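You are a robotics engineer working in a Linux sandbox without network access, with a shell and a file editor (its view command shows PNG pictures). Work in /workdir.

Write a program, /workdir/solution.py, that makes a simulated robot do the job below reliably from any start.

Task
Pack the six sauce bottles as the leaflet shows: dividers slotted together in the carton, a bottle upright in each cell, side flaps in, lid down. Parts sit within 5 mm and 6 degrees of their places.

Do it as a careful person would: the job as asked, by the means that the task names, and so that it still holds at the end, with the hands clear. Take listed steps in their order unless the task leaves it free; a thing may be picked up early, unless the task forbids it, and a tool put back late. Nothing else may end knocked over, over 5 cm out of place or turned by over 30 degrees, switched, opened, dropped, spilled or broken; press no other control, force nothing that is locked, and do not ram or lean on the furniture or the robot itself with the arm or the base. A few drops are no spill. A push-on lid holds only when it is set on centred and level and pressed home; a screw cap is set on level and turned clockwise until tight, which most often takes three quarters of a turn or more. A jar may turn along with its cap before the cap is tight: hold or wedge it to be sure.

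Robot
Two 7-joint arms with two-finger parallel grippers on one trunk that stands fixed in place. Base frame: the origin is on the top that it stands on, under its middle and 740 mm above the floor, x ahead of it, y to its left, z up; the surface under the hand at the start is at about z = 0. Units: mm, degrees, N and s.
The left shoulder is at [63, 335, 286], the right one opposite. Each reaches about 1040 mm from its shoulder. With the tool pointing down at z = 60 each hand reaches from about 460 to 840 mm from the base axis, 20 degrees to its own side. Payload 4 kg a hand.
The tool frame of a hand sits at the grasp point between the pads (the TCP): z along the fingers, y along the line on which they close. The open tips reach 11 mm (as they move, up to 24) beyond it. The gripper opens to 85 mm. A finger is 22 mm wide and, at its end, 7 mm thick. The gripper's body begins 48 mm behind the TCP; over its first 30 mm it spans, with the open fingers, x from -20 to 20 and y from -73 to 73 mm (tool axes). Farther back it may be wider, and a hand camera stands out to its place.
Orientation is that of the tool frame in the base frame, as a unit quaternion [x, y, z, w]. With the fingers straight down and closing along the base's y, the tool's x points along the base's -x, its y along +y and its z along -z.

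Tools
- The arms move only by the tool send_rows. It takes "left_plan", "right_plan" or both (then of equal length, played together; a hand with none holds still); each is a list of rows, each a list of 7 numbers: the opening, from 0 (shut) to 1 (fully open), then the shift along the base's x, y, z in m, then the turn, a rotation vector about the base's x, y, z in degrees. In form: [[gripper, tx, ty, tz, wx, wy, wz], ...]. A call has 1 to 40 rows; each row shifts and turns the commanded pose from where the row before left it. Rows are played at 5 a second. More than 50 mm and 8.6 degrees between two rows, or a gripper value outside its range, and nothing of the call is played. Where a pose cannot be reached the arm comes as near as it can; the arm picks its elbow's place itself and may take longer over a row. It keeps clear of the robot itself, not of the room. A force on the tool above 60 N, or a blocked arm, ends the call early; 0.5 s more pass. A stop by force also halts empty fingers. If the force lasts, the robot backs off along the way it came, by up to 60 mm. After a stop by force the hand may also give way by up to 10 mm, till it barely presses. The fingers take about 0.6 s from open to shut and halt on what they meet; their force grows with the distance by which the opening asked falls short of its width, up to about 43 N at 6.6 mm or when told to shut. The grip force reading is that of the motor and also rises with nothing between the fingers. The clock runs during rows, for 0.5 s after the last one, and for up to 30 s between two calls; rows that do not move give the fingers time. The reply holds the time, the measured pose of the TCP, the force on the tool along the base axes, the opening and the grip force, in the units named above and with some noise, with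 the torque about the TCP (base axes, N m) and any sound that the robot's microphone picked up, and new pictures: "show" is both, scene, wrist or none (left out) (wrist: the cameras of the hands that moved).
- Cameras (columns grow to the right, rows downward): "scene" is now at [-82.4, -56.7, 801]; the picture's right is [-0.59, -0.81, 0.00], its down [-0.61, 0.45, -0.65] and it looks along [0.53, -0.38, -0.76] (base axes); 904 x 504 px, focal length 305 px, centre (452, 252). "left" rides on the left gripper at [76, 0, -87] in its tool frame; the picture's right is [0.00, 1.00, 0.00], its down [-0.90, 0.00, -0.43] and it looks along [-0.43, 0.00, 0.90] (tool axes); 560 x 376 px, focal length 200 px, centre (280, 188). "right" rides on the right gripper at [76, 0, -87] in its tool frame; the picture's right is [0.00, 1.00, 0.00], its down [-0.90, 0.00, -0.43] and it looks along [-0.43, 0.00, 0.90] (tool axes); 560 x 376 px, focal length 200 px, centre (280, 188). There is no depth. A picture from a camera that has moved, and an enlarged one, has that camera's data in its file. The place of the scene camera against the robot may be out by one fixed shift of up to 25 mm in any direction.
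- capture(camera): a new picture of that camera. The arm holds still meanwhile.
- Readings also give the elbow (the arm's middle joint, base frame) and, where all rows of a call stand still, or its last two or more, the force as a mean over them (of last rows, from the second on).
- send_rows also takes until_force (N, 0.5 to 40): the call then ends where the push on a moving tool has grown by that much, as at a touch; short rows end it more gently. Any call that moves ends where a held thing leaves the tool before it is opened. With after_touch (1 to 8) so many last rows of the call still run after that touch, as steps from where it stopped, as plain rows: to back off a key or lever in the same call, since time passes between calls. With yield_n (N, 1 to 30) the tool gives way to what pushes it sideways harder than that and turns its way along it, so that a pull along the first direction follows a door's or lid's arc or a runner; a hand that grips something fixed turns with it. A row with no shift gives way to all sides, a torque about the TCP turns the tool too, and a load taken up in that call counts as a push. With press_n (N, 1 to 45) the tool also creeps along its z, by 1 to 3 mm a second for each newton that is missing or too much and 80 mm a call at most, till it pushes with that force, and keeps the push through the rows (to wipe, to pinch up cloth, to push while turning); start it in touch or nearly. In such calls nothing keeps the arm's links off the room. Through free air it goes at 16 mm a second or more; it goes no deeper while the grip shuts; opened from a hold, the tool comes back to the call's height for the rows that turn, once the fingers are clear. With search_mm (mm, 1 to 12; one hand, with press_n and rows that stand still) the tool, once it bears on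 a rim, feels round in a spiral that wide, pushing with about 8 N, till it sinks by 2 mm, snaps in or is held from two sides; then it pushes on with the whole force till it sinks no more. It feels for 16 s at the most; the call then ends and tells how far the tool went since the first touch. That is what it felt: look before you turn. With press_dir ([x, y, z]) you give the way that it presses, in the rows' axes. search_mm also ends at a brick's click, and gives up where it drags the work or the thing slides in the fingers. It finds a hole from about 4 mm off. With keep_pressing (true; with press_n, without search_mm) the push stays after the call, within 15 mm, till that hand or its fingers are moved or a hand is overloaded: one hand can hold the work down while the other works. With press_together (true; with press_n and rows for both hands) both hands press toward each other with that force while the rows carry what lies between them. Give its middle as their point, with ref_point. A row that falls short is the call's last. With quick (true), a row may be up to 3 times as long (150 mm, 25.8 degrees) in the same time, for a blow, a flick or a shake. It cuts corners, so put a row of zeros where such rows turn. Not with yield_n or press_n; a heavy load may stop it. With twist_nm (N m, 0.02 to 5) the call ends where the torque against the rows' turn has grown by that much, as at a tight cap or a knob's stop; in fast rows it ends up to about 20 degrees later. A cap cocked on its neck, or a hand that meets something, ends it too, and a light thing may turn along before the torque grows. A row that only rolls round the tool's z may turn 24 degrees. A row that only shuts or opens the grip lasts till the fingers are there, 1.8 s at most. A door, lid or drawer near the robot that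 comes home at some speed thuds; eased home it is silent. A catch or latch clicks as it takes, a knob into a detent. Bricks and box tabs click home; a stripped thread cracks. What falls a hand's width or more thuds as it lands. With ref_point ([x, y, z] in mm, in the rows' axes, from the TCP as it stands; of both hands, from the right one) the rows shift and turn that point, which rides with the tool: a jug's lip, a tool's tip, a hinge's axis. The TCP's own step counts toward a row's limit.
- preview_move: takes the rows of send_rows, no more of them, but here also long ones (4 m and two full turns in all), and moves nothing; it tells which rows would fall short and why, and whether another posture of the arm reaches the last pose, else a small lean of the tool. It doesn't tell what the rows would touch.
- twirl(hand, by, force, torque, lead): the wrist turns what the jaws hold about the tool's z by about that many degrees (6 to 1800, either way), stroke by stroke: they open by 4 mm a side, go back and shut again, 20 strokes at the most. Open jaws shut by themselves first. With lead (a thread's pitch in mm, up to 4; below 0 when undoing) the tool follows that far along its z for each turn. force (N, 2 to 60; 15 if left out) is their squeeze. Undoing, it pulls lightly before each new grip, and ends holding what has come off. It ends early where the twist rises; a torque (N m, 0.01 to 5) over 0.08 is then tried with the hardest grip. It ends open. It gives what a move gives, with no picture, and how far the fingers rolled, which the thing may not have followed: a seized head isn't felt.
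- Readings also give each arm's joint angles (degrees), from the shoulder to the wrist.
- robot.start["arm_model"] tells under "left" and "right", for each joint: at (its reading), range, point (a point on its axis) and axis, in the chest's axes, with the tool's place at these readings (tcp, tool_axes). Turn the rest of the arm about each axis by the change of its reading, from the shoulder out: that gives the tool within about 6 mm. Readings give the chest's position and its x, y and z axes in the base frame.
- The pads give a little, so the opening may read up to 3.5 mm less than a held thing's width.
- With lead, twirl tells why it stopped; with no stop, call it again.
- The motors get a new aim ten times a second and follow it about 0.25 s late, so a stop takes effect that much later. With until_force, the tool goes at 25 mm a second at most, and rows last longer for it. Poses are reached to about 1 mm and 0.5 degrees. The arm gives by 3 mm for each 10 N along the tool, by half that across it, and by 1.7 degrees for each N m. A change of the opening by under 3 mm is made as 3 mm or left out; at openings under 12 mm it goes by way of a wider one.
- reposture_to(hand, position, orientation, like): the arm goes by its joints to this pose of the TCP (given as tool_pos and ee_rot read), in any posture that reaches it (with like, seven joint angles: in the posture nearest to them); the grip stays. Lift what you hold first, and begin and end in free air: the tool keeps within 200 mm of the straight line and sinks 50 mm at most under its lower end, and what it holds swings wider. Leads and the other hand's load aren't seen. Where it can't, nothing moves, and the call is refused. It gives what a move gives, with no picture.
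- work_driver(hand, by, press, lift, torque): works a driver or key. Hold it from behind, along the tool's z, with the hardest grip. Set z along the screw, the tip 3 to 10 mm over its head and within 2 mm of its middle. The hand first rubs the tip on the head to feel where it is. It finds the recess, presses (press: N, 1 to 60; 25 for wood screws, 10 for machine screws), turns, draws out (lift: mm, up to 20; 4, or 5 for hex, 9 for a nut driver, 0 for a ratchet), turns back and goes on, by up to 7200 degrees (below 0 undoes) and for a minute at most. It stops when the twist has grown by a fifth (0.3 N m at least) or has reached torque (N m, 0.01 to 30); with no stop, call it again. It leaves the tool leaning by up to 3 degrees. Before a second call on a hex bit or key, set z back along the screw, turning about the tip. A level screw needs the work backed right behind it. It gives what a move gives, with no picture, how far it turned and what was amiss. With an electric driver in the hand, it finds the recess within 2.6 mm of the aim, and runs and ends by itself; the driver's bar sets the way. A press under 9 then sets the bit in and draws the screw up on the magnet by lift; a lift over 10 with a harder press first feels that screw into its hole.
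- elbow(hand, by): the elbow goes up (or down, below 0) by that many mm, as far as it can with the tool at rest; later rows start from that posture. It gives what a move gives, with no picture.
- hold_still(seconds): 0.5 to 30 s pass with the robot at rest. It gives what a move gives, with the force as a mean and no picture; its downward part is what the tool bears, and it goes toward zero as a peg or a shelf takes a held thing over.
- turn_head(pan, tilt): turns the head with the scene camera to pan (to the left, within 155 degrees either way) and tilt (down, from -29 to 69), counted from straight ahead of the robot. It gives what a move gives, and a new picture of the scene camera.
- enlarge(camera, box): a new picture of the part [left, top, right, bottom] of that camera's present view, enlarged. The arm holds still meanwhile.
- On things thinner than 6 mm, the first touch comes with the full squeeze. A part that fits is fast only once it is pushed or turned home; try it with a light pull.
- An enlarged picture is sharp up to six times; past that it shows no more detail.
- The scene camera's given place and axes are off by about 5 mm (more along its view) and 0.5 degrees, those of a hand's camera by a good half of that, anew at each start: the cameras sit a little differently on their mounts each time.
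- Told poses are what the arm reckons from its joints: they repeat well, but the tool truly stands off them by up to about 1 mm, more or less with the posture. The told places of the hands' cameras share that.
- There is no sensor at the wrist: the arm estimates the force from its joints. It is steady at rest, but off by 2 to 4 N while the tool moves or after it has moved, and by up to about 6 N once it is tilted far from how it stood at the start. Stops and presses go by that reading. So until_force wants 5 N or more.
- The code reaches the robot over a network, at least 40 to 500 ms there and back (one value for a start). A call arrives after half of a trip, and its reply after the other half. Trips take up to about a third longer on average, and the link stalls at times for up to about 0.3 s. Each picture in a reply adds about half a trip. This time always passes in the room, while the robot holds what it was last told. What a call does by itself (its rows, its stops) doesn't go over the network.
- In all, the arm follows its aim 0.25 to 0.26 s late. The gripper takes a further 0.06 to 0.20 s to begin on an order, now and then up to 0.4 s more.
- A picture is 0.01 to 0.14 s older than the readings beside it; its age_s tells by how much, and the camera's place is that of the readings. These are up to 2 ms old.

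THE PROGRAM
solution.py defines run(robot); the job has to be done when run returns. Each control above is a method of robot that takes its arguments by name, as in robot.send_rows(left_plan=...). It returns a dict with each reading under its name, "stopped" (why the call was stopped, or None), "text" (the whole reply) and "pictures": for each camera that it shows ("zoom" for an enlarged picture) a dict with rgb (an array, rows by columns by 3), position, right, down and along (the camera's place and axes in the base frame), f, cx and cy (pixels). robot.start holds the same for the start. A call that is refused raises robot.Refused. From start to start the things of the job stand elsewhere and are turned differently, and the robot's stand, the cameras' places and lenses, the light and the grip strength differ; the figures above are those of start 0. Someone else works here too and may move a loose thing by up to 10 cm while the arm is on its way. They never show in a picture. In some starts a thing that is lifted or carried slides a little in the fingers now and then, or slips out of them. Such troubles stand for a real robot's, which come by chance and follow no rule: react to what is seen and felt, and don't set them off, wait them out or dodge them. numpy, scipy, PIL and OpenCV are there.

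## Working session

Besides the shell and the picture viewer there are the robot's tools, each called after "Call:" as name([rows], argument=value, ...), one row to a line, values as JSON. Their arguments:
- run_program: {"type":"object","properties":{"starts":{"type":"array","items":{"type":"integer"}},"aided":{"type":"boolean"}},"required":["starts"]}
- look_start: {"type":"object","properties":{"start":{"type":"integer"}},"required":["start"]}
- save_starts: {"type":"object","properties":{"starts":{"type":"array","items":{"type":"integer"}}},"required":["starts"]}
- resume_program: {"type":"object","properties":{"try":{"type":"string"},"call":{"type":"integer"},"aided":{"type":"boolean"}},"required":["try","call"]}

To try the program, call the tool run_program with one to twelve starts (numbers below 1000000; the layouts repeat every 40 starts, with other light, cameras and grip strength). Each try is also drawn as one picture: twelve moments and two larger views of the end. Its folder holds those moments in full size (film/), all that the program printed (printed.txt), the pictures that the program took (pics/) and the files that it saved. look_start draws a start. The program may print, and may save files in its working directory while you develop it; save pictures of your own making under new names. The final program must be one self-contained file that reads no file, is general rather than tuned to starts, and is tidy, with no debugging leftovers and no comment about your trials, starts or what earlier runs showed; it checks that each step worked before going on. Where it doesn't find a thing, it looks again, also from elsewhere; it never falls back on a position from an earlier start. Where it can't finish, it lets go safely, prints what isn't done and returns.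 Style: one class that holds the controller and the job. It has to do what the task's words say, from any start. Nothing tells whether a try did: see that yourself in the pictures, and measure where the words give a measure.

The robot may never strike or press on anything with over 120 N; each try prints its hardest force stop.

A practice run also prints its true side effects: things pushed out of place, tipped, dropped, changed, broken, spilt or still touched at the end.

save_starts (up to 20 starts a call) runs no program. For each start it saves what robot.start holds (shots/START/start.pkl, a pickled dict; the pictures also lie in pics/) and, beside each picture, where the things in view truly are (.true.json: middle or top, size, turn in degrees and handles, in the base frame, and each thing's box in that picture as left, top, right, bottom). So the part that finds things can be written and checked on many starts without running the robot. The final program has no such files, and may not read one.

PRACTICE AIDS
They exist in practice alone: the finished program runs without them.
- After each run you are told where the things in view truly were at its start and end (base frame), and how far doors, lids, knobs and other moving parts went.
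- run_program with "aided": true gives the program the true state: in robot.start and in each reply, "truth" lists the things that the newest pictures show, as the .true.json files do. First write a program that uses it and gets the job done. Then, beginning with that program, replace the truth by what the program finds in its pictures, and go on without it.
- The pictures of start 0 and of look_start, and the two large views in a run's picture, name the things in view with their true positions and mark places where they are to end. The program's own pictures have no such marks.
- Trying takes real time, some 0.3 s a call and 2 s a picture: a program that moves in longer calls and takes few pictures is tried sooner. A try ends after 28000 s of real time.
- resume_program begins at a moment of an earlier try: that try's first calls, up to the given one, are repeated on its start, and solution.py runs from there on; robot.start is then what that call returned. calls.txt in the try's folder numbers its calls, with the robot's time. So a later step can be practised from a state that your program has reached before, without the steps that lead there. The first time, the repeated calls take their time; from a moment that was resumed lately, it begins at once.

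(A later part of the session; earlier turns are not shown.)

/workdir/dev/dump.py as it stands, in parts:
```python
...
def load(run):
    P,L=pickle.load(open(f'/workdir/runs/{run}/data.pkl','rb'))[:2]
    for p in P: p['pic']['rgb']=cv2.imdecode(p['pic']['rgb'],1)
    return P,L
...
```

```bash
cd /workdir && cat dev/p1.py
```

```text
import itertools

import cv2
import numpy as np
from scipy.spatial.transform import Rotation

SIDE = {"right": 1, "left": -1}
UPPER_ARM, FOREARM, WRIST, JAWS, TIP = 421.0, 314.0, 309.5, 85.0, 24.0
JOINT_LOW = np.array([-170, -100, 20, -150, 10, -200])
JOINT_HIGH = np.array([95, 120, 144, 150, 116, 200])
DOWN = np.diag([1.0, -1.0, -1.0, 1.0])
CRUISE = 250.0
CELLS = [(-58, 29), (58, 29), (0, 29), (-58, -29), (58, -29), (0, -29)]
# length, place in the rest, seat (x, yaw)
DIVIDERS = [(169.0, 45.0, 0.0, 0.0), (111.0, 0.0, -29.0, 90.0), (111.0, -45.0, 29.0, 90.0)]


class BottlePacker:
    def __init__(self, robot):
        self.robot = robot
        self.reading = robot.start
        self.opening = dict.fromkeys(SIDE, JAWS)
        chest = np.array(robot.start["chest position"])
        self.shoulder = {hand: chest + [*robot.start["arm_model"][hand]["point"][0][:2], 0] for hand in SIDE}
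        self.hand = "right"
        self.carton = None
        self.rest = None
        self.seated = []
        self.filled = []
        self.bottles = []

    @staticmethod
    def frame(x=0, y=0, z=0, rz=0, ry=0, rx=0):
        pose = np.eye(4)
        pose[:3, :3] = Rotation.from_euler("ZYX", [rz, ry, rx], degrees=True).as_matrix()
        pose[:3, 3] = x, y, z
        return pose

    def above(self, pose, height):
        return self.frame(z=height) @ pose

    def standing(self, state):
        return self.frame(state[0], state[1], 0, state[2])

    # ---- shapes
    def lid_frame(self, state, angle):
        return self.standing(state) @ self.frame(0, 58, 115.5, rx=90 - angle)

    def carton_boxes(self, state):
        base = self.standing(state)
        boxes = [(base @ self.frame(y=58 * side, z=57), (88.5, 1.5, 57)) for side in (-1, 1)]
        boxes += [(base @ self.frame(x=87 * side, z=55.5), (1.5, 56.5, 55.5)) for side in (-1, 1)]
        boxes.append((self.lid_frame(state, state[3]) @ self.frame(z=58), (88.5, 1.5, 58)))
        for side, angle in zip((-1, 1), state[4:6]):
            flap = base @ self.frame(87 * side, 0, 112.5, ry=side * (angle - 90))
            boxes.append((flap @ self.frame(z=21.5), (1.5, 55.5, 21.5)))
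        for index in self.seated:
            boxes.append((self.divider_seat(state, index), (DIVIDERS[index][0] / 2, 1.5, 42)))
        for x, y in self.filled:
            boxes += self.bottle_boxes(base @ self.frame(x, y, 3))
        return boxes

    def bottle_boxes(self, foot):
        return [(foot @ self.frame(z=35), (22, 22, 35)), (foot @ self.frame(z=87), (12, 12, 17))]

    def divider_seat(self, state, index):
        return self.standing(state) @ self.frame(DIVIDERS[index][2], 0, 45, DIVIDERS[index][3])

    def divider_stand(self, state, index):
        return self.standing(state) @ self.frame(0, DIVIDERS[index][1], 50)

    @staticmethod
    def hand_boxes(width):
        half = width / 2
        spans = [(-11, 11, half + 7, -14, 24), (-7.5, 7.5, half + 13, -17, 17), (-14, 14, half + 16, -38, -15),
                 (-20, 20, half + 18, -85, -38), (-54, 97, 15, -130, -80), (-38, 38, 38, -130, -88),
                 (-42, 77, 46, -175, -130), (-42, 42, 42, -350, -175)]
        elbow = 62 + half / 4
        spans += [(-12, 12, np.interp(z, (-92, -76, -62, -22), (42, elbow, elbow, half + 31)), z - 4, z + 4)
                  for z in range(-88, -23, 8)]
        spans = np.array(spans)
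        return spans[:, [0, 2, 3]] * [1, -1, 1], spans[:, [1, 2, 4]]

    def obstacles(self, bottles=()):
        boxes = self.carton_boxes(self.carton)
        boxes += [(self.frame(z=105), (85, 32, 15)), (self.frame(z=115, ry=-14) @ self.frame(z=250), (32, 32, 250))]
        for spot in bottles:
            boxes += self.bottle_boxes(self.frame(*spot))
        clouds = []
        for pose, half in boxes:
            axes = [np.linspace(-h, h, int(h / max(3, min(half) / 4)) + 1) if h > 3 else [0.0] for h in half]
            clouds.append(np.stack(np.meshgrid(*axes), -1).reshape(-1, 3) @ pose[:3, :3].T + pose[:3, 3])
        angle, height = (grid.ravel() for grid in np.meshgrid(np.arange(0, 6.2, 0.4), np.arange(60, 700, 25)))
        ring = np.stack([np.cos(angle), np.sin(angle)], -1)
        clouds += [np.c_[shoulder[:2] + 72 * ring, height] for shoulder in self.shoulder.values()]
        cloud = np.concatenate(clouds)
        return cloud[cloud[:, 2] > 55]

    # ---- planning
    def posture(self, hand, poses):
        wrist = poses[..., :3, 3] - WRIST * poses[..., :3, 2] - self.shoulder[hand]
        azimuth = np.arctan2(wrist[..., 1], wrist[..., 0])
        out = np.hypot(wrist[..., 0], wrist[..., 1])
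        bend = ((wrist ** 2).sum(-1) - UPPER_ARM ** 2 - FOREARM ** 2) / (2 * UPPER_ARM * FOREARM)
        elbow = np.arccos(np.clip(bend, -1, 1))
        lean = np.arctan2(out, wrist[..., 2]) - np.arctan2(FOREARM * np.sin(elbow), UPPER_ARM + FOREARM * np.cos(elbow))
        forearm = Rotation.from_euler("ZY", np.stack([azimuth, lean + elbow], -1)).as_matrix()
        local = np.swapaxes(forearm, -1, -2) @ poses[..., :3, :3]
        roll = np.arctan2(local[..., 1, 2], local[..., 0, 2])
        pitch = np.arccos(np.clip(local[..., 2, 2], -1, 1))
        spin = np.arctan2(-local[..., 2, 1], local[..., 2, 0])
        side = SIDE[hand]
        return np.degrees(np.stack([side * azimuth, lean, elbow, -side * roll, pitch, -side * spin], -1))

    def slack(self, hand, poses):
        joints = self.posture(hand, np.array(poses))
        joints[:, -1] = np.unwrap(joints[:, -1], period=360)
        return np.minimum(joints - JOINT_LOW, JOINT_HIGH - joints).min()

    def room(self, poses, width, cloud):
        low, high = self.hand_boxes(width)
        least = 30.0
        for pose in poses:
            local = (cloud - pose[:3, 3]) @ pose[:3, :3]
            local = local[(np.abs(local[:, :2]) < (126, 100)).all(1), None]
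            gaps = np.maximum(low - local, local - high).max(-1)
            gaps[:, :2] += 5
            least = gaps.min(initial=least)
        return least

    def merit(self, hand, poses, width, cloud):
        slack = self.slack(hand, poses)
        if slack < 0:
            return slack - 100
        room = self.room(poses, width, cloud)
        spin = abs(self.posture(hand, poses[0])[-1])
        return min(slack * 3, room, 8) + min(slack, room, 30) / 30 - spin / 200 - max(spin - 165, 0) / 10

    def best(self, hand, poses, width, cloud, aside=(0, 0), heights=(35, 60, 85, 110, 140)):
        steps = [self.frame(), self.frame(z=28)] + [self.frame(*aside, height) for height in heights]
        merits = [self.merit(hand, [step @ pose for step in steps], width, cloud) for pose in poses]
        return max(merits), int(np.argmax(merits))

    def from_lid(self, spot):
        edge = self.lid_frame(self.carton, self.carton[3]) @ self.frame(z=116)
        along = np.clip((spot - edge[:2, 3]) @ edge[:2, 0], -88, 88)
        return spot - (edge @ [along, 0, 0, 1])[:2]

    def aside(self, spot):
        away = self.from_lid(spot)
        gaps = [np.linalg.norm(spot - other) - 54 for other in self.bottles if other is not spot]
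        return away / np.linalg.norm(away) * np.clip(min([95 - np.linalg.norm(away), *gaps]), 0, 50)

    def roomier_shift(self):
        home = self.carton
        corners = [(self.standing(self.rest) @ [x, y, 0, 1])[:2] for x in (-30, 0, 30) for y in (-45, 45)]
        spots = np.array([*self.bottles, *corners])
        rated = []
        for shift in [np.zeros(2)] + [36 * self.frame(rz=heading)[:2, 0] for heading in range(0, 360, 30)]:
            self.carton = home + [*shift, 0, 0, 0, 0]
            outside = np.abs((spots - self.carton[:2]) @ self.standing(home)[:2, :2]) - (88.5, 59.5)
            if not rated or np.linalg.norm(outside.clip(0), axis=1).min() > 40:
                rooms = [self.plan_divider(2)[1]] + [self.plan_bottle(spot)[0] for spot in self.bottles]
                rated.append((min(rooms), shift))
            if rated[0][0] > 2:
                break
        self.carton = home
        return max(rated, key=lambda item: item[0])[1]

    # ---- motion
    def tool(self):
        pose = self.frame(*self.reading[self.hand + "_tool_pos"])
        pose[:3, :3] = Rotation.from_quat(self.reading[self.hand + "_ee_rot"]).as_matrix()
        return pose

    def width(self):
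        return self.reading[self.hand + "_width"]

    def move(self, *poses, start=None, opening=None, speed=220, rest=0, **options):
        if opening is not None:
            self.opening[self.hand] = opening
        grip = self.opening[self.hand] / JAWS
        rows = []
        for a, b in itertools.pairwise([self.tool() if start is None else start, *poses]):
            shift = b[:3, 3] - a[:3, 3]
            turn = Rotation.from_matrix(b[:3, :3] @ a[:3, :3].T).as_rotvec(degrees=True)
            count = int(max(np.linalg.norm(shift) * 5 / speed, np.linalg.norm(turn) / 8.5)) + 1
            rows += [[grip, *(shift / count / 1000).tolist(), *(turn / count).tolist()]] * count
        rows += [[grip] + [0.0] * 6] * rest
        for first in range(0, len(rows), 40):
            self.reading = self.robot.send_rows(**{self.hand + "_plan": rows[first:first + 40]}, **options)
            if self.reading["stopped"] or "out of reach" in self.reading["text"]:
                return False
        return True

    def reposture(self, pose):
        self.reading = self.robot.reposture_to(
            hand=self.hand, position=pose[:3, 3].tolist(), like=np.insert(self.posture(self.hand, pose), 2, 0).tolist(),
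            orientation=Rotation.from_matrix(pose[:3, :3]).as_quat().tolist())

    def raised(self, pose, height):
        for rise in np.arange(height - pose[2, 3], 0, -10):
            if self.slack(self.hand, [self.above(pose, rise)]) > 0:
                return self.above(pose, rise)
        return pose

    def travel(self, goal, hanging=TIP, **options):
        ends = np.array([self.raised(pose, CRUISE + hanging) for pose in (self.tool(), goal)])
        joints = self.posture(self.hand, ends) * SIDE[self.hand]
        spin = self.reading[self.hand + "_joint angles"][-1] * SIDE[self.hand]
        joints[0, -1] += 360 * round((spin - joints[0, -1]) / 360)
        wrists = ends[:, :3, 3] - WRIST * ends[:, :3, 2] - self.shoulder[self.hand]
        polar = np.c_[np.radians(joints[:, 0]), np.hypot(*wrists.T[:2]), wrists[:, 2]]
        yaw = np.diff(joints[:, 0] + joints[:, -1])[0]
        tilt = Rotation.from_matrix((ends[0].T @ self.frame(rz=-yaw) @ ends[1])[:3, :3]).as_rotvec()
        length = np.linalg.norm(np.diff(polar, axis=0) * [polar[:, 1].max(), 1, 1])
        path = [ends[0]]
        for share in np.linspace(0, 1, int(max(length / 40, abs(yaw) / 8)) + 2)[1:]:
            azimuth, out, height = polar[0] + share * (polar[1] - polar[0])
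            pose = self.frame(rz=share * yaw) @ ends[0]
            pose[:3, :3] = pose[:3, :3] @ Rotation.from_rotvec(share * tilt).as_matrix()
            pose[:3, 3] = self.shoulder[self.hand] + [out * np.cos(azimuth), out * np.sin(azimuth), height] + WRIST * pose[:3, 2]
            path.append(pose)
        return self.move(*path, goal, rest=1, **options)

    def station(self, azimuth, out=380, height=500, tilt=0):
        base = self.frame(*self.shoulder[self.hand][:2], height, SIDE[self.hand] * azimuth)
        return base @ self.frame(out) @ DOWN @ self.frame(ry=tilt)

    def use(self, hand):
        if hand != self.hand:
            self.travel(self.station(-55, 330))
            self.hand = hand

    def viewpoint(self, target, heading, height):
        """tool pose whose camera is over the target"""
        for turn, tilt in itertools.product((0, 20, -20, 40, -40, 90, -90, 180), (0, 10, -10, 20, -20)):
            pose = (self.frame(*target, heading + turn) @ DOWN @ self.frame(ry=tilt)
                    @ self.frame(0.15 * height - 76, 0, 87 - height))
            if self.slack(self.hand, [pose]) > 0:
                return pose
        raise RuntimeError("no place to look from")

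    # ---- job
    def run(self):
        for self.hand, azimuth in (("left", -55), ("right", 10)):
            self.move(self.above(self.tool(), max(0, 350 - self.tool()[2, 3])))
            self.reposture(self.station(azimuth))
        self.survey()
        self.calibrate()
        for index in range(3):
            self.pack_divider(index)
        while len(self.filled) < 6:
            self.pack_bottle()
        self.use("right")
        for side in (-1, 1):
            self.fold_flap(side)
        self.close_lid()
        self.travel(self.station(-20))

    def survey(self):
        self.snap("survey", "scene")
        for azimuth in (60, 10, -40):
            self.travel(self.station(azimuth))
            self.snap("survey")
        self.find_all()

    def calibrate(self):
        radial = np.degrees(np.arctan2(*(self.carton[:2] - self.shoulder[self.hand][:2])[::-1]))
        for turn in (-110, 0, 110):
            self.travel(self.viewpoint((*self.carton[:2], 114), radial + turn, 280))
            self.see_carton("calib")

    def plan_divider(self, index):
        cloud = self.obstacles(self.bottles)
        flips = [self.frame(), self.frame(rz=180)]
        stands = [self.divider_stand(self.rest, index) @ flip for flip in flips]
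        seats = [self.divider_seat(self.carton, index) @ flip for flip in flips]
        plans = []
        for tilt, offset in itertools.product(range(-32, 33, 8), (-20, 20, -30, 30, -39, 39) if index else (0, -52, 52)):
            grasp = self.frame(offset, 0, 31) @ DOWN @ self.frame(ry=tilt) @ self.frame(z=-11)
            pick, stand = self.best(self.hand, [pose @ grasp for pose in stands], 20, cloud, self.aside(stands[0][:2, 3]))
            place, seat = self.best(self.hand, [pose @ grasp for pose in seats], 13, cloud)
            plans.append((pick + place - abs(tilt) / 8 - abs(offset) / 12, min(pick, place), flips[stand], flips[seat], grasp, tilt, offset))
        return max(plans, key=lambda plan: plan[0])

    def pack_divider(self, index):
        _, room, pick_flip, seat_flip, grasp, *info = self.plan_divider(index)
        self.note("divider", index, round(room, 1), info)
        pick = self.divider_stand(self.rest, index) @ pick_flip @ grasp
        aside = self.aside(pick[:2, 3])
        self.travel(self.raised(self.frame(*aside) @ pick, CRUISE + TIP), opening=JAWS)
        self.see_rest("rest_high")
        self.move(self.frame(*aside, 75) @ self.divider_stand(self.rest, index) @ pick_flip @ grasp, opening=20, rest=2)
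        self.see_rest("rest_low")
        stand = self.divider_stand(self.rest, index) @ pick_flip
        self.move(self.frame(*aside, 35) @ stand @ grasp, self.above(stand @ grasp, 30), speed=60)
        self.move(stand @ grasp, speed=25, until_force=8)
        self.move(opening=0, rest=3)
        grasp = np.linalg.inv(stand) @ self.tool()
        grasp = self.frame(grasp[0, 3], 0, grasp[2, 3]) @ DOWN @ self.frame(ry=np.degrees(np.arcsin(grasp[0, 2])))
        self.move(self.above(self.tool(), 28), self.frame(*aside, 35) @ self.tool(), speed=60)
        seat = self.divider_seat(self.carton, index) @ seat_flip
        self.travel(self.raised(seat @ grasp, CRUISE + 90), hanging=90)
        self.see_carton("div_high")
        if self.width() < 1.5:
            raise RuntimeError("lost")
        seat = self.divider_seat(self.carton, index) @ seat_flip
        self.move(self.above(seat @ grasp, 160), rest=2)
        self.see_carton("div_low")
        seat = self.divider_seat(self.carton, index) @ seat_flip
        skew = seat @ self.frame(rz=24) @ grasp
        self.move(self.above(skew, 122), speed=60)
        self.move(self.above(skew, 102), self.above(seat @ grasp, 92), speed=25, until_force=8)
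        self.see_carton('div_in')
        self.move(self.above(seat @ grasp, -4), speed=25, until_force=8)
        self.note("seated at", (self.tool() - seat @ grasp)[:3, 3].round(1))
        if (self.tool() - seat @ grasp)[2, 3] > 15:
            raise RuntimeError("stuck")
        if index == 0 and (shift := self.roomier_shift()).any():
            self.note("shift", shift)
            self.move(self.above(self.tool(), 2), self.frame(*shift, 2) @ self.tool(), speed=30)
        self.move(opening=14, rest=3)
        self.move(self.raised(self.tool(), CRUISE + TIP), rest=1)
        self.seated.append(index)
        self.see_carton("div_after")

    def plan_bottle(self, spot):
        cloud = self.obstacles([other for other in self.bottles if other is not spot])
        headings = [self.frame(rz=heading) for heading in range(0, 360, 15)]
        free = [cell for cell in CELLS if cell not in self.filled]
        plans = [(-100,)]
        for tilt, hand in itertools.product((0, -10, 10, -20, 20, -28, 28, -36), SIDE):
            grasp = self.frame(z=96) @ DOWN @ self.frame(ry=tilt) @ self.frame(z=-14)
            pick, heading = self.best(hand, [self.frame(*spot) @ turn @ grasp for turn in headings], 46, cloud, self.aside(spot))
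            for cell in free if pick > 0 else ():
                foot = self.standing(self.carton) @ self.frame(*cell, 3)
                place, seat = self.best(hand, [foot @ turn @ grasp for turn in headings], 34, cloud, heights=(60, 90))
                plans.append((min(pick, place) - abs(tilt) / 20 - (hand == "left") * 3.5, hand, cell, headings[heading], headings[seat], grasp, tilt))
                if min(pick, place) > 5 and hand == "right":
                    return plans[-1]
        return max(plans, key=lambda plan: plan[0])

    def pack_bottle(self):
        spot = min(self.bottles, key=lambda spot: min(np.linalg.norm(spot - at[:2]) for at in self.shoulder.values()))
        room, hand, cell, pick_turn, seat_turn, grasp, tilt = self.plan_bottle(spot)
        self.note("bottle", spot, round(room, 1), hand, cell, tilt)
        self.use(hand)
        self.bottles = [other for other in self.bottles if other is not spot]
        aside = self.aside(spot)
        self.travel(self.raised(self.frame(*spot + aside) @ pick_turn @ grasp, CRUISE + TIP), opening=JAWS)
        spot = self.see_bottle(spot, "bot_high")
        self.move(self.frame(*spot + aside, 50) @ pick_turn @ grasp, opening=46, rest=2)
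        spot = self.see_bottle(spot, "bot_low")
        self.move(self.frame(*spot + aside, 35) @ pick_turn @ grasp, self.frame(*spot, 28) @ pick_turn @ grasp, speed=60)
        self.move(self.frame(*spot) @ pick_turn @ grasp, speed=25, until_force=8)
        self.move(opening=0, rest=3)
        self.move(self.above(self.tool(), 28), self.frame(*aside, 35) @ self.tool(), speed=60)
        seat = self.standing(self.carton) @ self.frame(*cell, 3) @ seat_turn
        self.travel(self.raised(seat @ grasp, CRUISE + 108), hanging=108)
        self.see_carton("bot_over")
        if self.width() < 15:
            raise RuntimeError("lost")
        seat = self.standing(self.carton) @ self.frame(*cell, 3) @ seat_turn
        self.move(self.above(seat @ grasp, 135))
        self.move(self.above(seat @ grasp, -4), speed=25, until_force=8)
        self.note("seated at", (self.tool() - seat @ grasp)[:3, 3].round(1))
        if (self.tool() - seat @ grasp)[2, 3] > 15:
            raise RuntimeError("stuck")
        self.move(opening=34, rest=3)
        self.move(self.raised(self.tool(), CRUISE + TIP), rest=1)
        self.filled.append(cell)
        self.see_carton("bot_after")

    def fold_flap(self, side):
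        base = self.standing(self.carton)
        radial = np.degrees(np.arctan2(*(base @ [side * 70, 0, 0, 1] - [*self.shoulder[self.hand], 0])[1::-1]))
        cloud = self.obstacles()
        cloud = cloud[cloud[:, 2] > 158]
        plans = []
        for lean, heading in itertools.product((0, 8, 16, 24, 32), range(0, 360, 90)):
            attitude = self.frame(rz=radial, ry=lean) @ self.frame(rz=self.carton[2] + heading - radial) @ DOWN
            corner = np.abs(attitude[2, :2]) @ (11, 7)
            path = [self.frame(*(base @ [side * x, -10, z + corner, 1])[:3]) @ attitude @ self.frame(z=-TIP)
                    for x, z in ((135, 175), (135, 137), (85, 137), (68, 131), (62, 114))]
            plans.append((self.merit(self.hand, path, 0, cloud) - lean / 8 - heading % 180 / 90, path, lean, heading))
        merit, path, *info = max(plans, key=lambda plan: plan[0])
        self.note("flap", round(merit, 1), info)
        self.travel(self.raised(path[0], CRUISE + TIP), opening=0)
        self.see_carton("flap_before")
        self.move(path[0])
        self.move(*path[1:-1], speed=50)
        self.move(path[-1], speed=25, until_force=10)
        self.reading = self.robot.hold_still(seconds=8)
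        self.note("held")
        self.move(self.above(self.tool(), 20), speed=20)
        self.move(self.raised(self.tool(), CRUISE + TIP), rest=1)
        self.see_carton("flap_after")

    def lid_path(self, heading, swing, lean, offset):
        def held(angle):
            return (self.lid_frame(self.carton, angle) @ self.frame(offset, 0, 104, ry=swing)
                    @ self.frame(rz=heading) @ DOWN)

        def pushing(angle):
            attitude = self.frame(rz=self.carton[2], rx=-lean * (1 - angle / 60)) @ self.frame(ry=swing)
            touch = self.lid_frame(self.carton, angle) @ [offset, 1.5, 100, 1]
            return (self.frame(*touch[:3]) @ attitude @ self.frame(-11 * np.sign(swing), -20, 21, heading) @ DOWN)
        return held, pushing

    def close_lid(self):
        cloud = self.obstacles()
        cloud = cloud[np.linalg.norm(cloud[:, :2] - self.carton[:2], axis=1) > 140]
        plans = []
        for choice in itertools.product((0, 180), (0, -15, 15, -30, 30), (0, 20), (0, -45, 45)):
            held, pushing = self.lid_path(*choice)
            start = held(90)
            start[:3, 3] = held(self.carton[3])[:3, 3]
            path = [self.above(start, 60), start, held(90), held(66), pushing(55), pushing(30), pushing(0)]
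            plans.append((self.merit(self.hand, path, 40, cloud) - np.abs(choice[1:]) @ (0.1, 0.05, 0.03), choice, start))
        merit, choice, start = max(plans, key=lambda plan: plan[0])
        self.note("lid", round(merit, 1), choice)
        held, pushing = self.lid_path(*choice)
        self.travel(self.above(start, 70), opening=50)
        self.see_carton("lid_before")
        self.move(start, speed=60)
        self.move(held(90), opening=14, speed=25)
        self.move(opening=0, rest=4)
        thickness = self.width()
        angle, began = 90, self.reading["t"]
        while angle > 66 and self.reading["t"] < began + 300:
            step = 1 if self.width() < thickness + 1.5 else 0
            self.move(held(angle - step), start=held(angle), rest=1 if step else 10)
            angle -= step
            self.note("creep", angle, self.width(), self.reading["right_wrist_force"], self.reading["right_moment"])
        self.move(held(66) @ self.frame(y=-5 if choice[0] else 5), opening=14, rest=2)
        self.move(pushing(55), opening=40, speed=50)
        self.note("pushing")
        self.move(*[pushing(angle) for angle in range(45, 0, -10)], speed=50)
        self.move(pushing(-4), speed=10, until_force=10)
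        self.reading = self.robot.hold_still(seconds=20)
        self.note("held", (self.tool() - pushing(0))[:3, 3].round(1))
        self.move(*[pushing(angle) for angle in (10, 20, 30, 40)], speed=12)
        self.move(self.raised(self.tool(), CRUISE + TIP), rest=1)
        self.see_carton("lid_after")
```

```bash
cd /workdir && cat dev/vis.py dev/aid1.py dev/vt.py dev/dump.py
```

```text
import sys; sys.path[:0]=['/workdir/dev']
from p1 import *
from types import SimpleNamespace
class Vis(BottlePacker):
    mount=np.zeros(6)
    @staticmethod
    def frame(x=0, y=0, z=0, rz=0, ry=0, rx=0):
        (a, b, c), (d, e, f) = np.cos(np.radians([rz, ry, rx])), np.sin(np.radians([rz, ry, rx]))
        return np.array([[a * b, a * e * f - d * c, a * e * c + d * f, x],
                         [d * b, d * e * f + a * c, d * e * c - a * f, y],
                         [-e, b * f, b * c, z],
                         [0, 0, 0, 1]])

    @staticmethod
    def apply(pose, points):
        return np.asarray(points) @ pose[:3, :3].T + pose[:3, 3]

    def carton_boxes(self, state):
        base = self.standing(state)
        boxes = [(base @ self.frame(z=1.5), (87, 58, 1.5))]
        boxes += [(base @ self.frame(y=58 * side, z=57), (88.5, 1.5, 57)) for side in (-1, 1)]
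        boxes += [(base @ self.frame(x=87 * side, z=55.5), (1.5, 56.5, 55.5)) for side in (-1, 1)]
        boxes.append((self.lid_frame(state, state[3]) @ self.frame(0, 0.5, 58), (88.2, 1.5, 58.4)))
        for side, angle in zip((-1, 1), state[4:6]):
            flap = base @ self.frame(87 * side, 0, 112.5, ry=side * (angle - 90))
            boxes.append((flap @ self.frame(z=22.5), (1.5, 54.2, 23)))
        return boxes

    def rest_boxes(self, state):
        base = self.standing(state)
        boxes = [(base @ self.frame(z=4), (42, 70, 4))]
        boxes += [(base @ self.frame(x, y, 16), (8, length, 8)) for x in (-34, 34)
                  for y, length in ((-59, 11), (-22.5, 19.5), (22.5, 19.5), (59, 11))]
        return boxes + [(self.divider_stand(state, index), (DIVIDERS[index][0] / 2, 1.5, 42)) for index in self.waiting]

    def develop(self, shot, blind, mounted):
        rgb = cv2.GaussianBlur(shot["rgb"].astype(np.float32), (0, 0), 0.7) + 2
        tint = np.log(rgb / rgb[..., 1:2])
        rgb /= np.exp(np.median(tint[np.abs(tint).max(-1) < 0.15], axis=0))
        red, yellow = np.log(rgb[..., 0] / rgb[..., 1]), np.log(rgb[..., 1] / rgb[..., 2])
        card = np.minimum.reduce([(yellow - 0.06) / 0.2, red / 0.12, (0.5 - red) / 0.1]).clip(0, 1)
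        pose = np.eye(4)
        pose[:3] = np.transpose([shot[key] for key in ("right", "down", "along", "position")])
        return SimpleNamespace(rgb=rgb, card=card, yellow=rgb[..., 1] - rgb[..., 2], red=red - 0.8 * yellow.clip(0), pose=pose, blind=blind,
                               focal=shot["f"], centre=np.array([shot["cx"], shot["cy"]]) - 0.5, mounted=mounted)

    def camera(self, view):
        return view.pose @ self.frame(*self.mount) if view.mounted else view.pose

    def sample(self, view, layer, points):
        local = self.apply(np.linalg.inv(self.camera(view)), points)
        pixels = local[..., :2] / local[..., 2:].clip(1) * view.focal + view.centre
        return cv2.remap(layer, pixels.clip(-9, 9999).astype(np.float32), None, cv2.INTER_LINEAR, borderValue=(np.nan,) * 3)

    def covered(self, eye, points, boxes):
        hit = np.zeros(points.shape[:-1], bool)
        for pose, half in boxes:
            origin, ray = (eye - pose[:3, 3]) @ pose[:3, :3], (points - eye) @ pose[:3, :3] + 1e-9
            middle, spread = -origin / ray, np.abs(half / ray)
            hit |= (middle + spread).min(-1) > (middle - spread).max(-1).clip(0)
        return hit

    def outline(self, eye, boxes):
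        owners, spots, points, normals = [], [], [], []
        for owner, (pose, half) in enumerate(boxes):
            origin = (eye - pose[:3, 3]) @ pose[:3, :3]
            for axis, a, b in itertools.product(range(3), (-1, 1), (-1, 1)):
                signs = np.roll([0, a, b], axis)
                if (signs * origin > half).sum() == 1:
                    count = int(half[axis] / 2) + 1
                    along = np.eye(3)[axis]
                    local = signs * half + np.outer((np.arange(count) * 2 + 1) / count - 1, along * half)
                    normal = np.cross(along, signs * half - origin)
                    normal *= np.sign(normal @ (signs * half)) / np.linalg.norm(normal)
                    owners += [owner] * count
                    spots.append(np.c_[local / half, np.ones(count)])
                    points.append(self.apply(pose, local))
                    normals += [pose[:3, :3] @ normal] * count
        return np.array(owners), np.concatenate(spots), np.concatenate(points), np.array(normals)

    def trace(self, view, boxes, others, reach):
        camera = self.camera(view)
        eye = camera[:3, 3]
        owners, spots, points, normals = self.outline(eye, boxes)
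        pixel = ((points - eye) @ camera[:3, 2]).clip(1)[:, None] / view.focal
        keep = ~self.covered(eye, points + np.multiply.outer([0.3, 1.5, 3], pixel * normals), boxes + others).any(0)
        keep &= ~self.covered(eye, points + np.multiply.outer([-4, 0, 4], pixel * normals), view.blind).any(0)
        steps = np.arange(-reach - 4, reach + 4.1, 0.5)
        lines = points[:, None] + steps[:, None] * (pixel * normals)[:, None]
        card, yellow = self.sample(view, view.card, lines), self.sample(view, view.yellow, lines)
        keep &= np.isfinite(card[:, np.abs(steps) <= 4]).all(1)
        steps = steps[4:-4]
        gate = np.nan_to_num(card[:, 2:-6] - card[:, 8:]).clip(0)
        drop = np.nan_to_num(yellow[:, 3:-5] - yellow[:, 5:-3]).clip(0)
        peak = np.argmax(gate ** 2 * drop ** 0.5 * np.exp(-(steps / reach) ** 2 / 2), axis=1)
        weight = drop ** 4 * (np.abs(steps - steps[peak, None]) <= 1.5) + 1e-9
        offset = weight @ steps / weight.sum(1)
        found = keep & (gate[np.arange(len(peak)), peak] > 0.35)
        planes = normals @ camera[:3, :3] / pixel
        return SimpleNamespace(owners=owners[found], spots=spots[found], planes=planes[found], offset=offset[found], expected=keep.sum(), points=points, keep=keep, found=found, normals=normals)

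    def fit(self, views, model, state, spread, others=(), reaches=(8, 4, 2, 2), calibrate=False):
        size = len(state)
        start = np.r_[state, self.mount] if calibrate else np.array(state, float)
        spread = np.r_[spread, [3] * 3, [0.4] * 3] if calibrate else np.array(spread, float)
        values = start.copy()
        for reach in reaches:
            traces = [self.trace(view, model(values[:size]), list(others), reach) for view in views]

            def offsets(trial):
                if calibrate:
                    self.mount = trial[size:]
                poses = np.array([pose * [*half, 1] for pose, half in model(trial[:size])])
                return np.concatenate([np.einsum("ni,nij,nj->n", edge.planes, (np.linalg.inv(self.camera(view)) @ poses)[edge.owners, :3], edge.spots)
                                       for view, edge in zip(views, traces)])

            slopes = np.transpose([offsets(values + step) for step in np.eye(len(values)) * 0.01]) / 0.01
            seen = np.concatenate([edge.offset for edge in traces])
            change = np.zeros(len(values))
            for scale in np.geomspace(reach, 0.5, 6):
                weighted = slopes.T / (1 + ((seen - slopes @ change) / scale) ** 2) / 2
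                information = weighted @ slopes + np.diag(spread ** -2)
                change = np.linalg.solve(information, weighted @ seen - (values - start) / spread ** 2)
            values = values + change
            offsets(values)
        matched = (np.abs(seen - slopes @ change) < 1.2).sum()
        self.dbg = traces, seen - slopes @ change, np.sqrt(np.diag(np.linalg.inv(information)))
        return values[:size], matched / (sum(edge.expected for edge in traces) + 10)

    def cloud(self, boxes, spacing):
        grids = [np.meshgrid(*[np.linspace(-h, h, int(2 * h / spacing) + 2) if h > 4 else [0.0] for h in half]) for _, half in boxes]
        return np.concatenate([self.apply(pose, np.stack(grid, -1).reshape(-1, 3)) for (pose, _), grid in zip(boxes, grids)])

    def search(self, views, model, shape, spread, others=()):
        step, margin = 10, 16
        floor = np.mgrid[-350:900:step, -1200:700:step, :1].T[0].astype(float)
        inside = self.cloud([(pose, np.maximum(np.subtract(half, 6), 1)) for pose, half in model([0, 0, 0, *shape])], 30)
        layers = []
        for height in range(0, int(inside[:, 2].max()) + step, step):
            points = floor + [0, 0, height]
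            votes = np.array([np.where(self.covered(view.pose[:3, 3], points, [*view.blind, *others]), np.nan,
                                       self.sample(view, view.card, points)) for view in views])
            layers.append(np.nan_to_num(np.nanmean(votes, 0) + np.nanmin(votes, 0), nan=0.5) / 2)
        guesses = []
        for yaw in range(0, 360, 10):
            cells = np.rint(self.apply(self.frame(rz=yaw), inside) / step).astype(int)
            score = sum(np.roll(layers[z], (-y, -x), (0, 1)) for x, y, z in cells) / len(cells)
            peaks = (score == cv2.dilate(score, np.ones((5, 5)))) & (score > 0.4)
            guesses += [(value, [*spot[:2], yaw, *shape]) for value, spot in zip(score[peaks], floor[peaks])]
        guesses = sorted(guesses, reverse=True)[:16]
        self.g=guesses
        fits = [self.fit(views, model, guess, spread, others) for _, guess in guesses]
        self.f=fits
        return max(fits, key=lambda fit: fit[1], default=(None, 0))

    def caps(self, view):
        camera = self.camera(view)
        count, labels = cv2.connectedComponents(cv2.morphologyEx((view.red > 0.3).astype(np.uint8), cv2.MORPH_OPEN, np.ones((3, 3))))
        found = []
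        for label in range(1, count):
            pixels = np.argwhere(labels == label)[:, ::-1]
            if pixels.min() == 0 or (pixels.max(0) + 1 == labels.shape[::-1]).any():
                continue
            rays = np.c_[(pixels - view.centre) / view.focal, np.ones(len(pixels))]
            lengths = np.linalg.norm(rays, axis=1)
            ray = camera[:3, :3] @ (lengths ** -4 @ rays)
            ray /= np.linalg.norm(ray)
            distance = (95 - camera[2, 3]) / ray[2]
            area = (lengths ** -3).sum() * (distance / view.focal) ** 2
            if ray[2] < -0.3:
                found.append((camera[:2, 3] + distance * ray[:2], area / (547 * -ray[2] + 475 * np.hypot(*ray[:2]))))
        return found


import pickle, time, builtins
LOG=[]
def dprint(*a): LOG.append(' '.join(map(str,a)))
class Spy:
    def __init__(s,robot,o): s.r=robot; s.o=o; s.start=robot.start; s.Refused=robot.Refused; s.n=0
    def __getattr__(s,name):
        def call(**k):
            r=getattr(s.r,name)(**k); s.n+=1; s.o.seen(name,k,r); return r
        return call
class Aided(BottlePacker):
    def __init__(s,robot):
        s.T={}; s.log=[]; s.pics=[]; s.t0=time.time()
        BottlePacker.__init__(s,Spy(robot,s)); s.seen('start',{},robot.start)
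    def seen(s,name,k,r):
        new={}
        for t in r.get('truth',[]): new.setdefault(t['name'],[]).append(t)
        s.T.update(new); s.now=new
        for t in new.get('sauce bottle',[]):
            s.__dict__.setdefault('allb',[])
            if all(np.hypot(*(np.array(t['centre'][:2])-b))>20 for b in s.allb): s.allb.append(np.array(t['centre'][:2]))
        s.log.append((name,k,{a:b for a,b in r.items() if a not in('pictures','arm_model')}))
        if r.get('stopped') and 'until_force' not in k or r.get('heard') or 'out of reach' in r.get('text',''):
            dprint('  !! call',s.robot.n,r.get('t'),name,r.get('stopped'),r.get('heard'),'REACH' if 'out of reach' in r['text'] else '',r.get(s.hand+'_tool_pos'),r.get(s.hand+'_joint angles'))
    def note(s,*a):
        t=s.T['bottle carton'][0]
        dprint(s.robot.n,s.reading['t'],*a,'|',t['centre'][:2],t['yaw'],t['tilt'],[v[0]['now'] for k,v in sorted(s.T.items()) if 'now' in v[0]],'q3',s.reading[s.hand+'_joint angles'][2],'rt',round(time.time()-s.t0))
    def snap(s,kind,cam=None):
        r=s.robot.capture(camera=cam or s.hand); p=dict(list(r['pictures'].values())[0])
        p['rgb']=cv2.imencode('.png',p['rgb'])[1]
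        s.pics.append(dict(kind=kind,cam=cam or s.hand,pic=p,truth=r.get('truth'),tool=s.tool(),width=s.width(),seated=list(s.seated),filled=list(s.filled),call=s.robot.n))
    def true_carton(s):
        A=s.T['bottle carton first side flap'][0]; C=s.T['bottle carton second side flap'][0]
        a,c=[np.array(t['pivot'])+t['handles'][0]+t['centre'] for t in (A,C)]
        d=c-a; m=(a+c+s.T['bottle carton'][0]['centre'])/7
        return np.array([m[0],m[1],np.degrees(np.arctan2(d[1],d[0])),s.T['bottle carton lid'][0]['now'],A['now'],C['now']])
    def true_rest(s):
        t=s.T['divider rest'][0]; return np.array([*t['centre'][:2],t['yaw']+90])
    def find_all(s):
        s.carton=s.true_carton(); s.rest=s.true_rest(); s.bottles=list(s.allb); s.note('found',s.carton.round(1),s.rest,len(s.bottles))
    def see_carton(s,kind):
        s.snap(kind); old=s.carton; s.carton=s.true_carton()
        if np.abs(old-s.carton).max()>1: s.note(kind,'carton moved',(s.carton-old).round(1))
    def see_rest(s,kind):
        s.snap(kind); old=s.rest; s.rest=s.true_rest()
        if np.abs(old-s.rest).max()>1: s.note(kind,'rest moved',s.rest-old)
    def see_bottle(s,spot,kind):
        s.snap(kind); new=min([np.array(t['centre'][:2]) for t in s.T['sauce bottle']],key=lambda c:np.linalg.norm(c-spot)+1000*any(np.linalg.norm(c-b)<10 for b in s.bottles))
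        if np.abs(new-spot).max()>1: s.note(kind,'bottle moved',new-spot)
        return new
def run(robot):
    a=Aided(robot)
    try: a.run()
    except RuntimeError as e: print('ERR',e); a.snap('err','scene'); a.snap('err')
    finally: pickle.dump((a.pics,a.log),open('data.pkl','wb')); open('log.txt','w').write('\n'.join(LOG)+'\n')
import sys,glob,pickle,time; sys.path[:0]=['/workdir/dev']
from dump import *
from vis import *
np.set_printoptions(precision=1,suppress=True,linewidth=200)
class R: start=pickle.load(open('/workdir/shots/0/start.pkl','rb'))
def prep(run):
    P,L=load(run); a=Vis(R); T={}; hist=[]
    for name,k,r in L:
        new={}
        for t in r.get('truth',[]): new.setdefault(t['name'],[]).append(t)
        T={**T,**new}; hist.append(T)
    first=hist[min(11,len(hist)-1)]
    for p in P:
        T={**first,**hist[p['call']]}; p['T']=T
        A=T['bottle carton first side flap'][0]; C=T['bottle carton second side flap'][0]; D=T['bottle carton lid'][0]
        d=np.array(C['pivot'])+C['handles'][0]+C['centre']-A['pivot']-A['handles'][0]-A['centre']; m=(np.array(A['pivot'])+C['pivot']+T['bottle carton'][0]['centre'])/3
        p['carton']=np.array([m[0],m[1],np.degrees(np.arctan2(d[1],d[0])),D['now'],A['now'],C['now']])
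        t=T.get('divider rest',[None])[0]; p['rest']=t and np.array([*t['centre'][:2],t['yaw']+90])
        held=p['kind'] in('div_high','div_low','div_in')
        p['waiting']=list(range(len(p['seated'])+held,3))
        blind=[]
        if p['cam']!='scene':
            lo,hi=a.hand_boxes(p['width']); blind=[(p['tool']@a.frame(*(l+h)/2),(h-l)/2+2) for l,h in zip(lo,hi) if h[0]<40]
            if held: blind.append((p['tool']@a.frame(z=40),(110,3,60)))
            if p['kind']=='bot_over': blind.append((a.frame(*p['tool'][:3,3]-[0,0,55]),(26,26,52)))
        p['view']=a.develop(p['pic'],blind,p['cam']!='scene')
    return a,[p for p in P if p['cam']!='left']
def setup(a,p): a.seated=p['seated']; a.filled=p['filled']; a.waiting=p['waiting']
def px(a,v,X):
    l=a.apply(np.linalg.inv(a.camera(v)),X); return l[...,:2]/l[...,2:].clip(1)*v.focal+v.centre
def draw(a,p,e,txt=''):
    im=p['pic']['rgb'].copy(); U=px(a,p['view'],e.points).round().astype(int); ok=e.found.copy(); ok[e.found]=np.abs(e.offset)<1.2
    for (u,v),k,f in zip(U,e.keep,ok):
        if k: cv2.circle(im,(int(u),int(v)),0 if f else 1,(0,255,0) if f else (255,0,255))
    cv2.putText(im,p['kind']+' '+txt,(5,15),0,.5,(255,255,0)); return im
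if __name__=='__main__':
    for run in sorted(glob.glob('runs/02[01]_*')):
        if run.endswith('start1'): continue
        a,P=prep(run[5:]); C=[p for p in P if p['kind']=='calib']; setup(a,C[0]); t0=time.time()
        s,q=a.fit([p['view'] for p in C],a.carton_boxes,C[0]['carton']+[4,-4,3,0,0,0],[20,20,10,10,10,10],a.rest_boxes(C[0]['rest']),(12,8,4,2,2),True)
        print(run[9:],s-C[0]['carton'],'%.2f'%q,a.mount[:3],(a.mount[3:]*10),'rms %.2f'%(1.48*np.median(np.abs(a.dbg[1]))),'mean %.2f'%np.median(a.dbg[1]),a.dbg[2][6:9],'%.1fs'%(time.time()-t0))
import sys,pickle,cv2,numpy as np,os
def load(run):
    P,L=pickle.load(open(f'/workdir/runs/{run}/data.pkl','rb'))[:2]
    for p in P: p['pic']['rgb']=cv2.imdecode(p['pic']['rgb'],1)
    return P,L
def sheet(ims,cols,out='/workdir/dev/o.png',k=1,g=1):
    H,W=376,560; o=[]
    for im in ims:
        if im.shape[:2]!=(H,W):
            s=min(H/im.shape[0],W/im.shape[1]); r=cv2.resize(im,None,fx=s,fy=s,interpolation=cv2.INTER_AREA); im=np.zeros((H,W,3),'u1'); im[:r.shape[0],:r.shape[1]]=r[:H,:W]
        o.append((255*(im/255.)**g).astype('u1'))
    while len(o)%cols: o.append(o[0]*0)
    M=np.vstack([np.hstack(o[i:i+cols]) for i in range(0,len(o),cols)])
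    if k!=1: M=cv2.resize(M,None,fx=k,fy=k,interpolation=cv2.INTER_AREA if k<1 else cv2.INTER_CUBIC)
    cv2.imwrite(out,M[...,::-1])
if __name__=='__main__':
    P,L=load(sys.argv[1])
    if len(sys.argv)==2: print([(i,p['kind']) for i,p in enumerate(P)])
    else:
        ims=[]
        for i in map(int,sys.argv[3:]):
            im=P[i]['pic']['rgb'].copy(); cv2.putText(im,f"{i} {P[i]['kind']}",(5,15),0,.5,(255,255,0)); ims.append(im)
        sheet(ims,int(sys.argv[2]),k=float(os.environ.get('K',1)),g=float(os.environ.get('G',1)))
```

```bash
cd /workdir && ls shots/0 shots/0/pics && python3 -c "
import json
d=json.load(open('shots/0/pics/000_scene.true.json')) if True else 0
for t in (d if isinstance(d,list) else d.get('things',d)): print(t)
"; ls runs/021_start0; ls runs/021_start0/film
```

```text
shots/0:
pics
start.pkl

shots/0/pics:
000_left.json
000_left.png
000_left.true.json
000_right.json
000_right.png
000_right.true.json
000_scene.json
000_scene.png
000_scene.true.json
{'name': 'bottle carton', 'centre': [350.0, -521.0, 57.0], 'size': [177.0, 119.0, 114.0], 'yaw': 84.0, 'tilt': 0, 'foot_top_z': [0.0, 114.0], 'box': [458, 218, 527, 286]}
{'name': 'long divider', 'centre': [378.0, -753.0, 50.0], 'size': [169.0, 3.0, 84.0], 'yaw': -151.0, 'tilt': 0, 'foot_top_z': [8.0, 92.0], 'box': [514, 203, 534, 217]}
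{'name': 'short divider', 'centre': [356.0, -713.0, 50.0], 'size': [111.0, 3.0, 84.0], 'yaw': -151.0, 'tilt': 0, 'foot_top_z': [8.0, 92.0], 'box': [520, 213, 532, 223]}
{'name': 'short divider', 'centre': [334.0, -674.0, 50.0], 'size': [111.0, 3.0, 84.0], 'yaw': -151.0, 'tilt': 0, 'foot_top_z': [8.0, 92.0]}
{'name': 'sauce bottle', 'centre': [506.0, -402.0, 52.0], 'size': [47.0, 47.0, 104.0], 'yaw': -105.0, 'tilt': 0, 'foot_top_z': [0.0, 104.0], 'box': [427, 226, 441, 254]}
{'name': 'sauce bottle', 'centre': [458.0, -301.0, 52.0], 'size': [47.0, 47.0, 104.0], 'yaw': 161.0, 'tilt': 0, 'foot_top_z': [0.0, 104.0], 'box': [408, 248, 424, 277]}
{'name': 'sauce bottle', 'centre': [363.0, -368.0, 52.0], 'size': [47.0, 47.0, 104.0], 'yaw': -24.0, 'tilt': 0, 'foot_top_z': [0.0, 104.0], 'box': [443, 258, 458, 287]}
{'name': 'sauce bottle', 'centre': [147.0, -417.0, 52.0], 'size': [47.0, 47.0, 104.0], 'yaw': 158.0, 'tilt': 0, 'foot_top_z': [0.0, 104.0]}
{'name': 'sauce bottle', 'centre': [505.0, -559.0, 52.0], 'size': [47.0, 47.0, 104.0], 'yaw': -124.0, 'tilt': 0, 'foot_top_z': [0.0, 104.0], 'box': [464, 207, 478, 234]}
{'name': 'sauce bottle', 'centre': [453.0, -231.0, 52.0], 'size': [47.0, 47.0, 104.0], 'yaw': 1.0, 'tilt': 0, 'foot_top_z': [0.0, 104.0], 'box': [388, 260, 406, 289]}
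{'name': 'bottle carton lid', 'centre': [271.0, -512.0, 169.0], 'handles': [[250.0, -510.0, 217.0]], 'moves': 'turns', 'axis': [-0.11, -0.99, 0.0], 'pivot': [293.0, -515.0, 116.0], 'now': 112.0, 'shut_open': [0.0, 170.0], 'box': [479, 231, 528, 263]}
{'name': 'bottle carton first side flap', 'centre': [339.0, -618.0, 132.0], 'handles': [[338.0, -628.0, 148.0]], 'moves': 'turns', 'axis': [0.99, -0.11, 0.0], 'pivot': [341.0, -608.0, 113.0], 'now': 118.0, 'shut_open': [0.0, 170.0], 'box': [506, 207, 530, 234]}
{'name': 'leaflet', 'centre': [98.0, -732.0, 133.0], 'size': [420.0, 193.0, 265.0], 'yaw': 105.0, 'tilt': 0, 'foot_top_z': [0.0, 265.0], 'box': [558, 190, 675, 350]}
{'name': 'orange t-shirt', 'centre': [340.0, 86.0, 28.0], 'corners': [[431.0, 8.0, 13.0], [356.0, 197.0, 11.0], [223.0, 134.0, 8.0], [335.0, -14.0, 38.0]], 'top_z': 73.0, 'own_corners': [[403.0, 68.0, 2.0], [374.0, 155.0, 2.0], [344.0, 182.0, 1.0], [384.0, 4.0, 1.0]], 'lies_open': 0.2, 'neck': [240.0, 107.0, 2.0], 'box': [262, 327, 348, 425]}
{'name': 'bottle carton second side flap', 'centre': [361.0, -424.0, 132.0], 'handles': [[362.0, -414.0, 148.0]], 'moves': 'turns', 'axis': [-0.99, 0.11, 0.0], 'pivot': [360.0, -435.0, 113.0], 'now': 118.0, 'shut_open': [0.0, 170.0], 'box': [454, 231, 479, 263]}
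{'name': 'divider rest', 'centre': [356.0, -713.0, 12.0], 'size': [140.0, 86.0, 24.0], 'yaw': 119.0, 'tilt': 0, 'foot_top_z': [0.0, 24.0]}
calls.txt
data.pkl
film
film.png
log.txt
pics
printed.txt
solution.py
00_0s.png
01_21s.png
02_48s.png
03_66s.png
04_91s.png
05_120s.png
06_155s.png
07_202s.png
08_256s.png
09_303s.png
10_382s.png
11_460s.png
```

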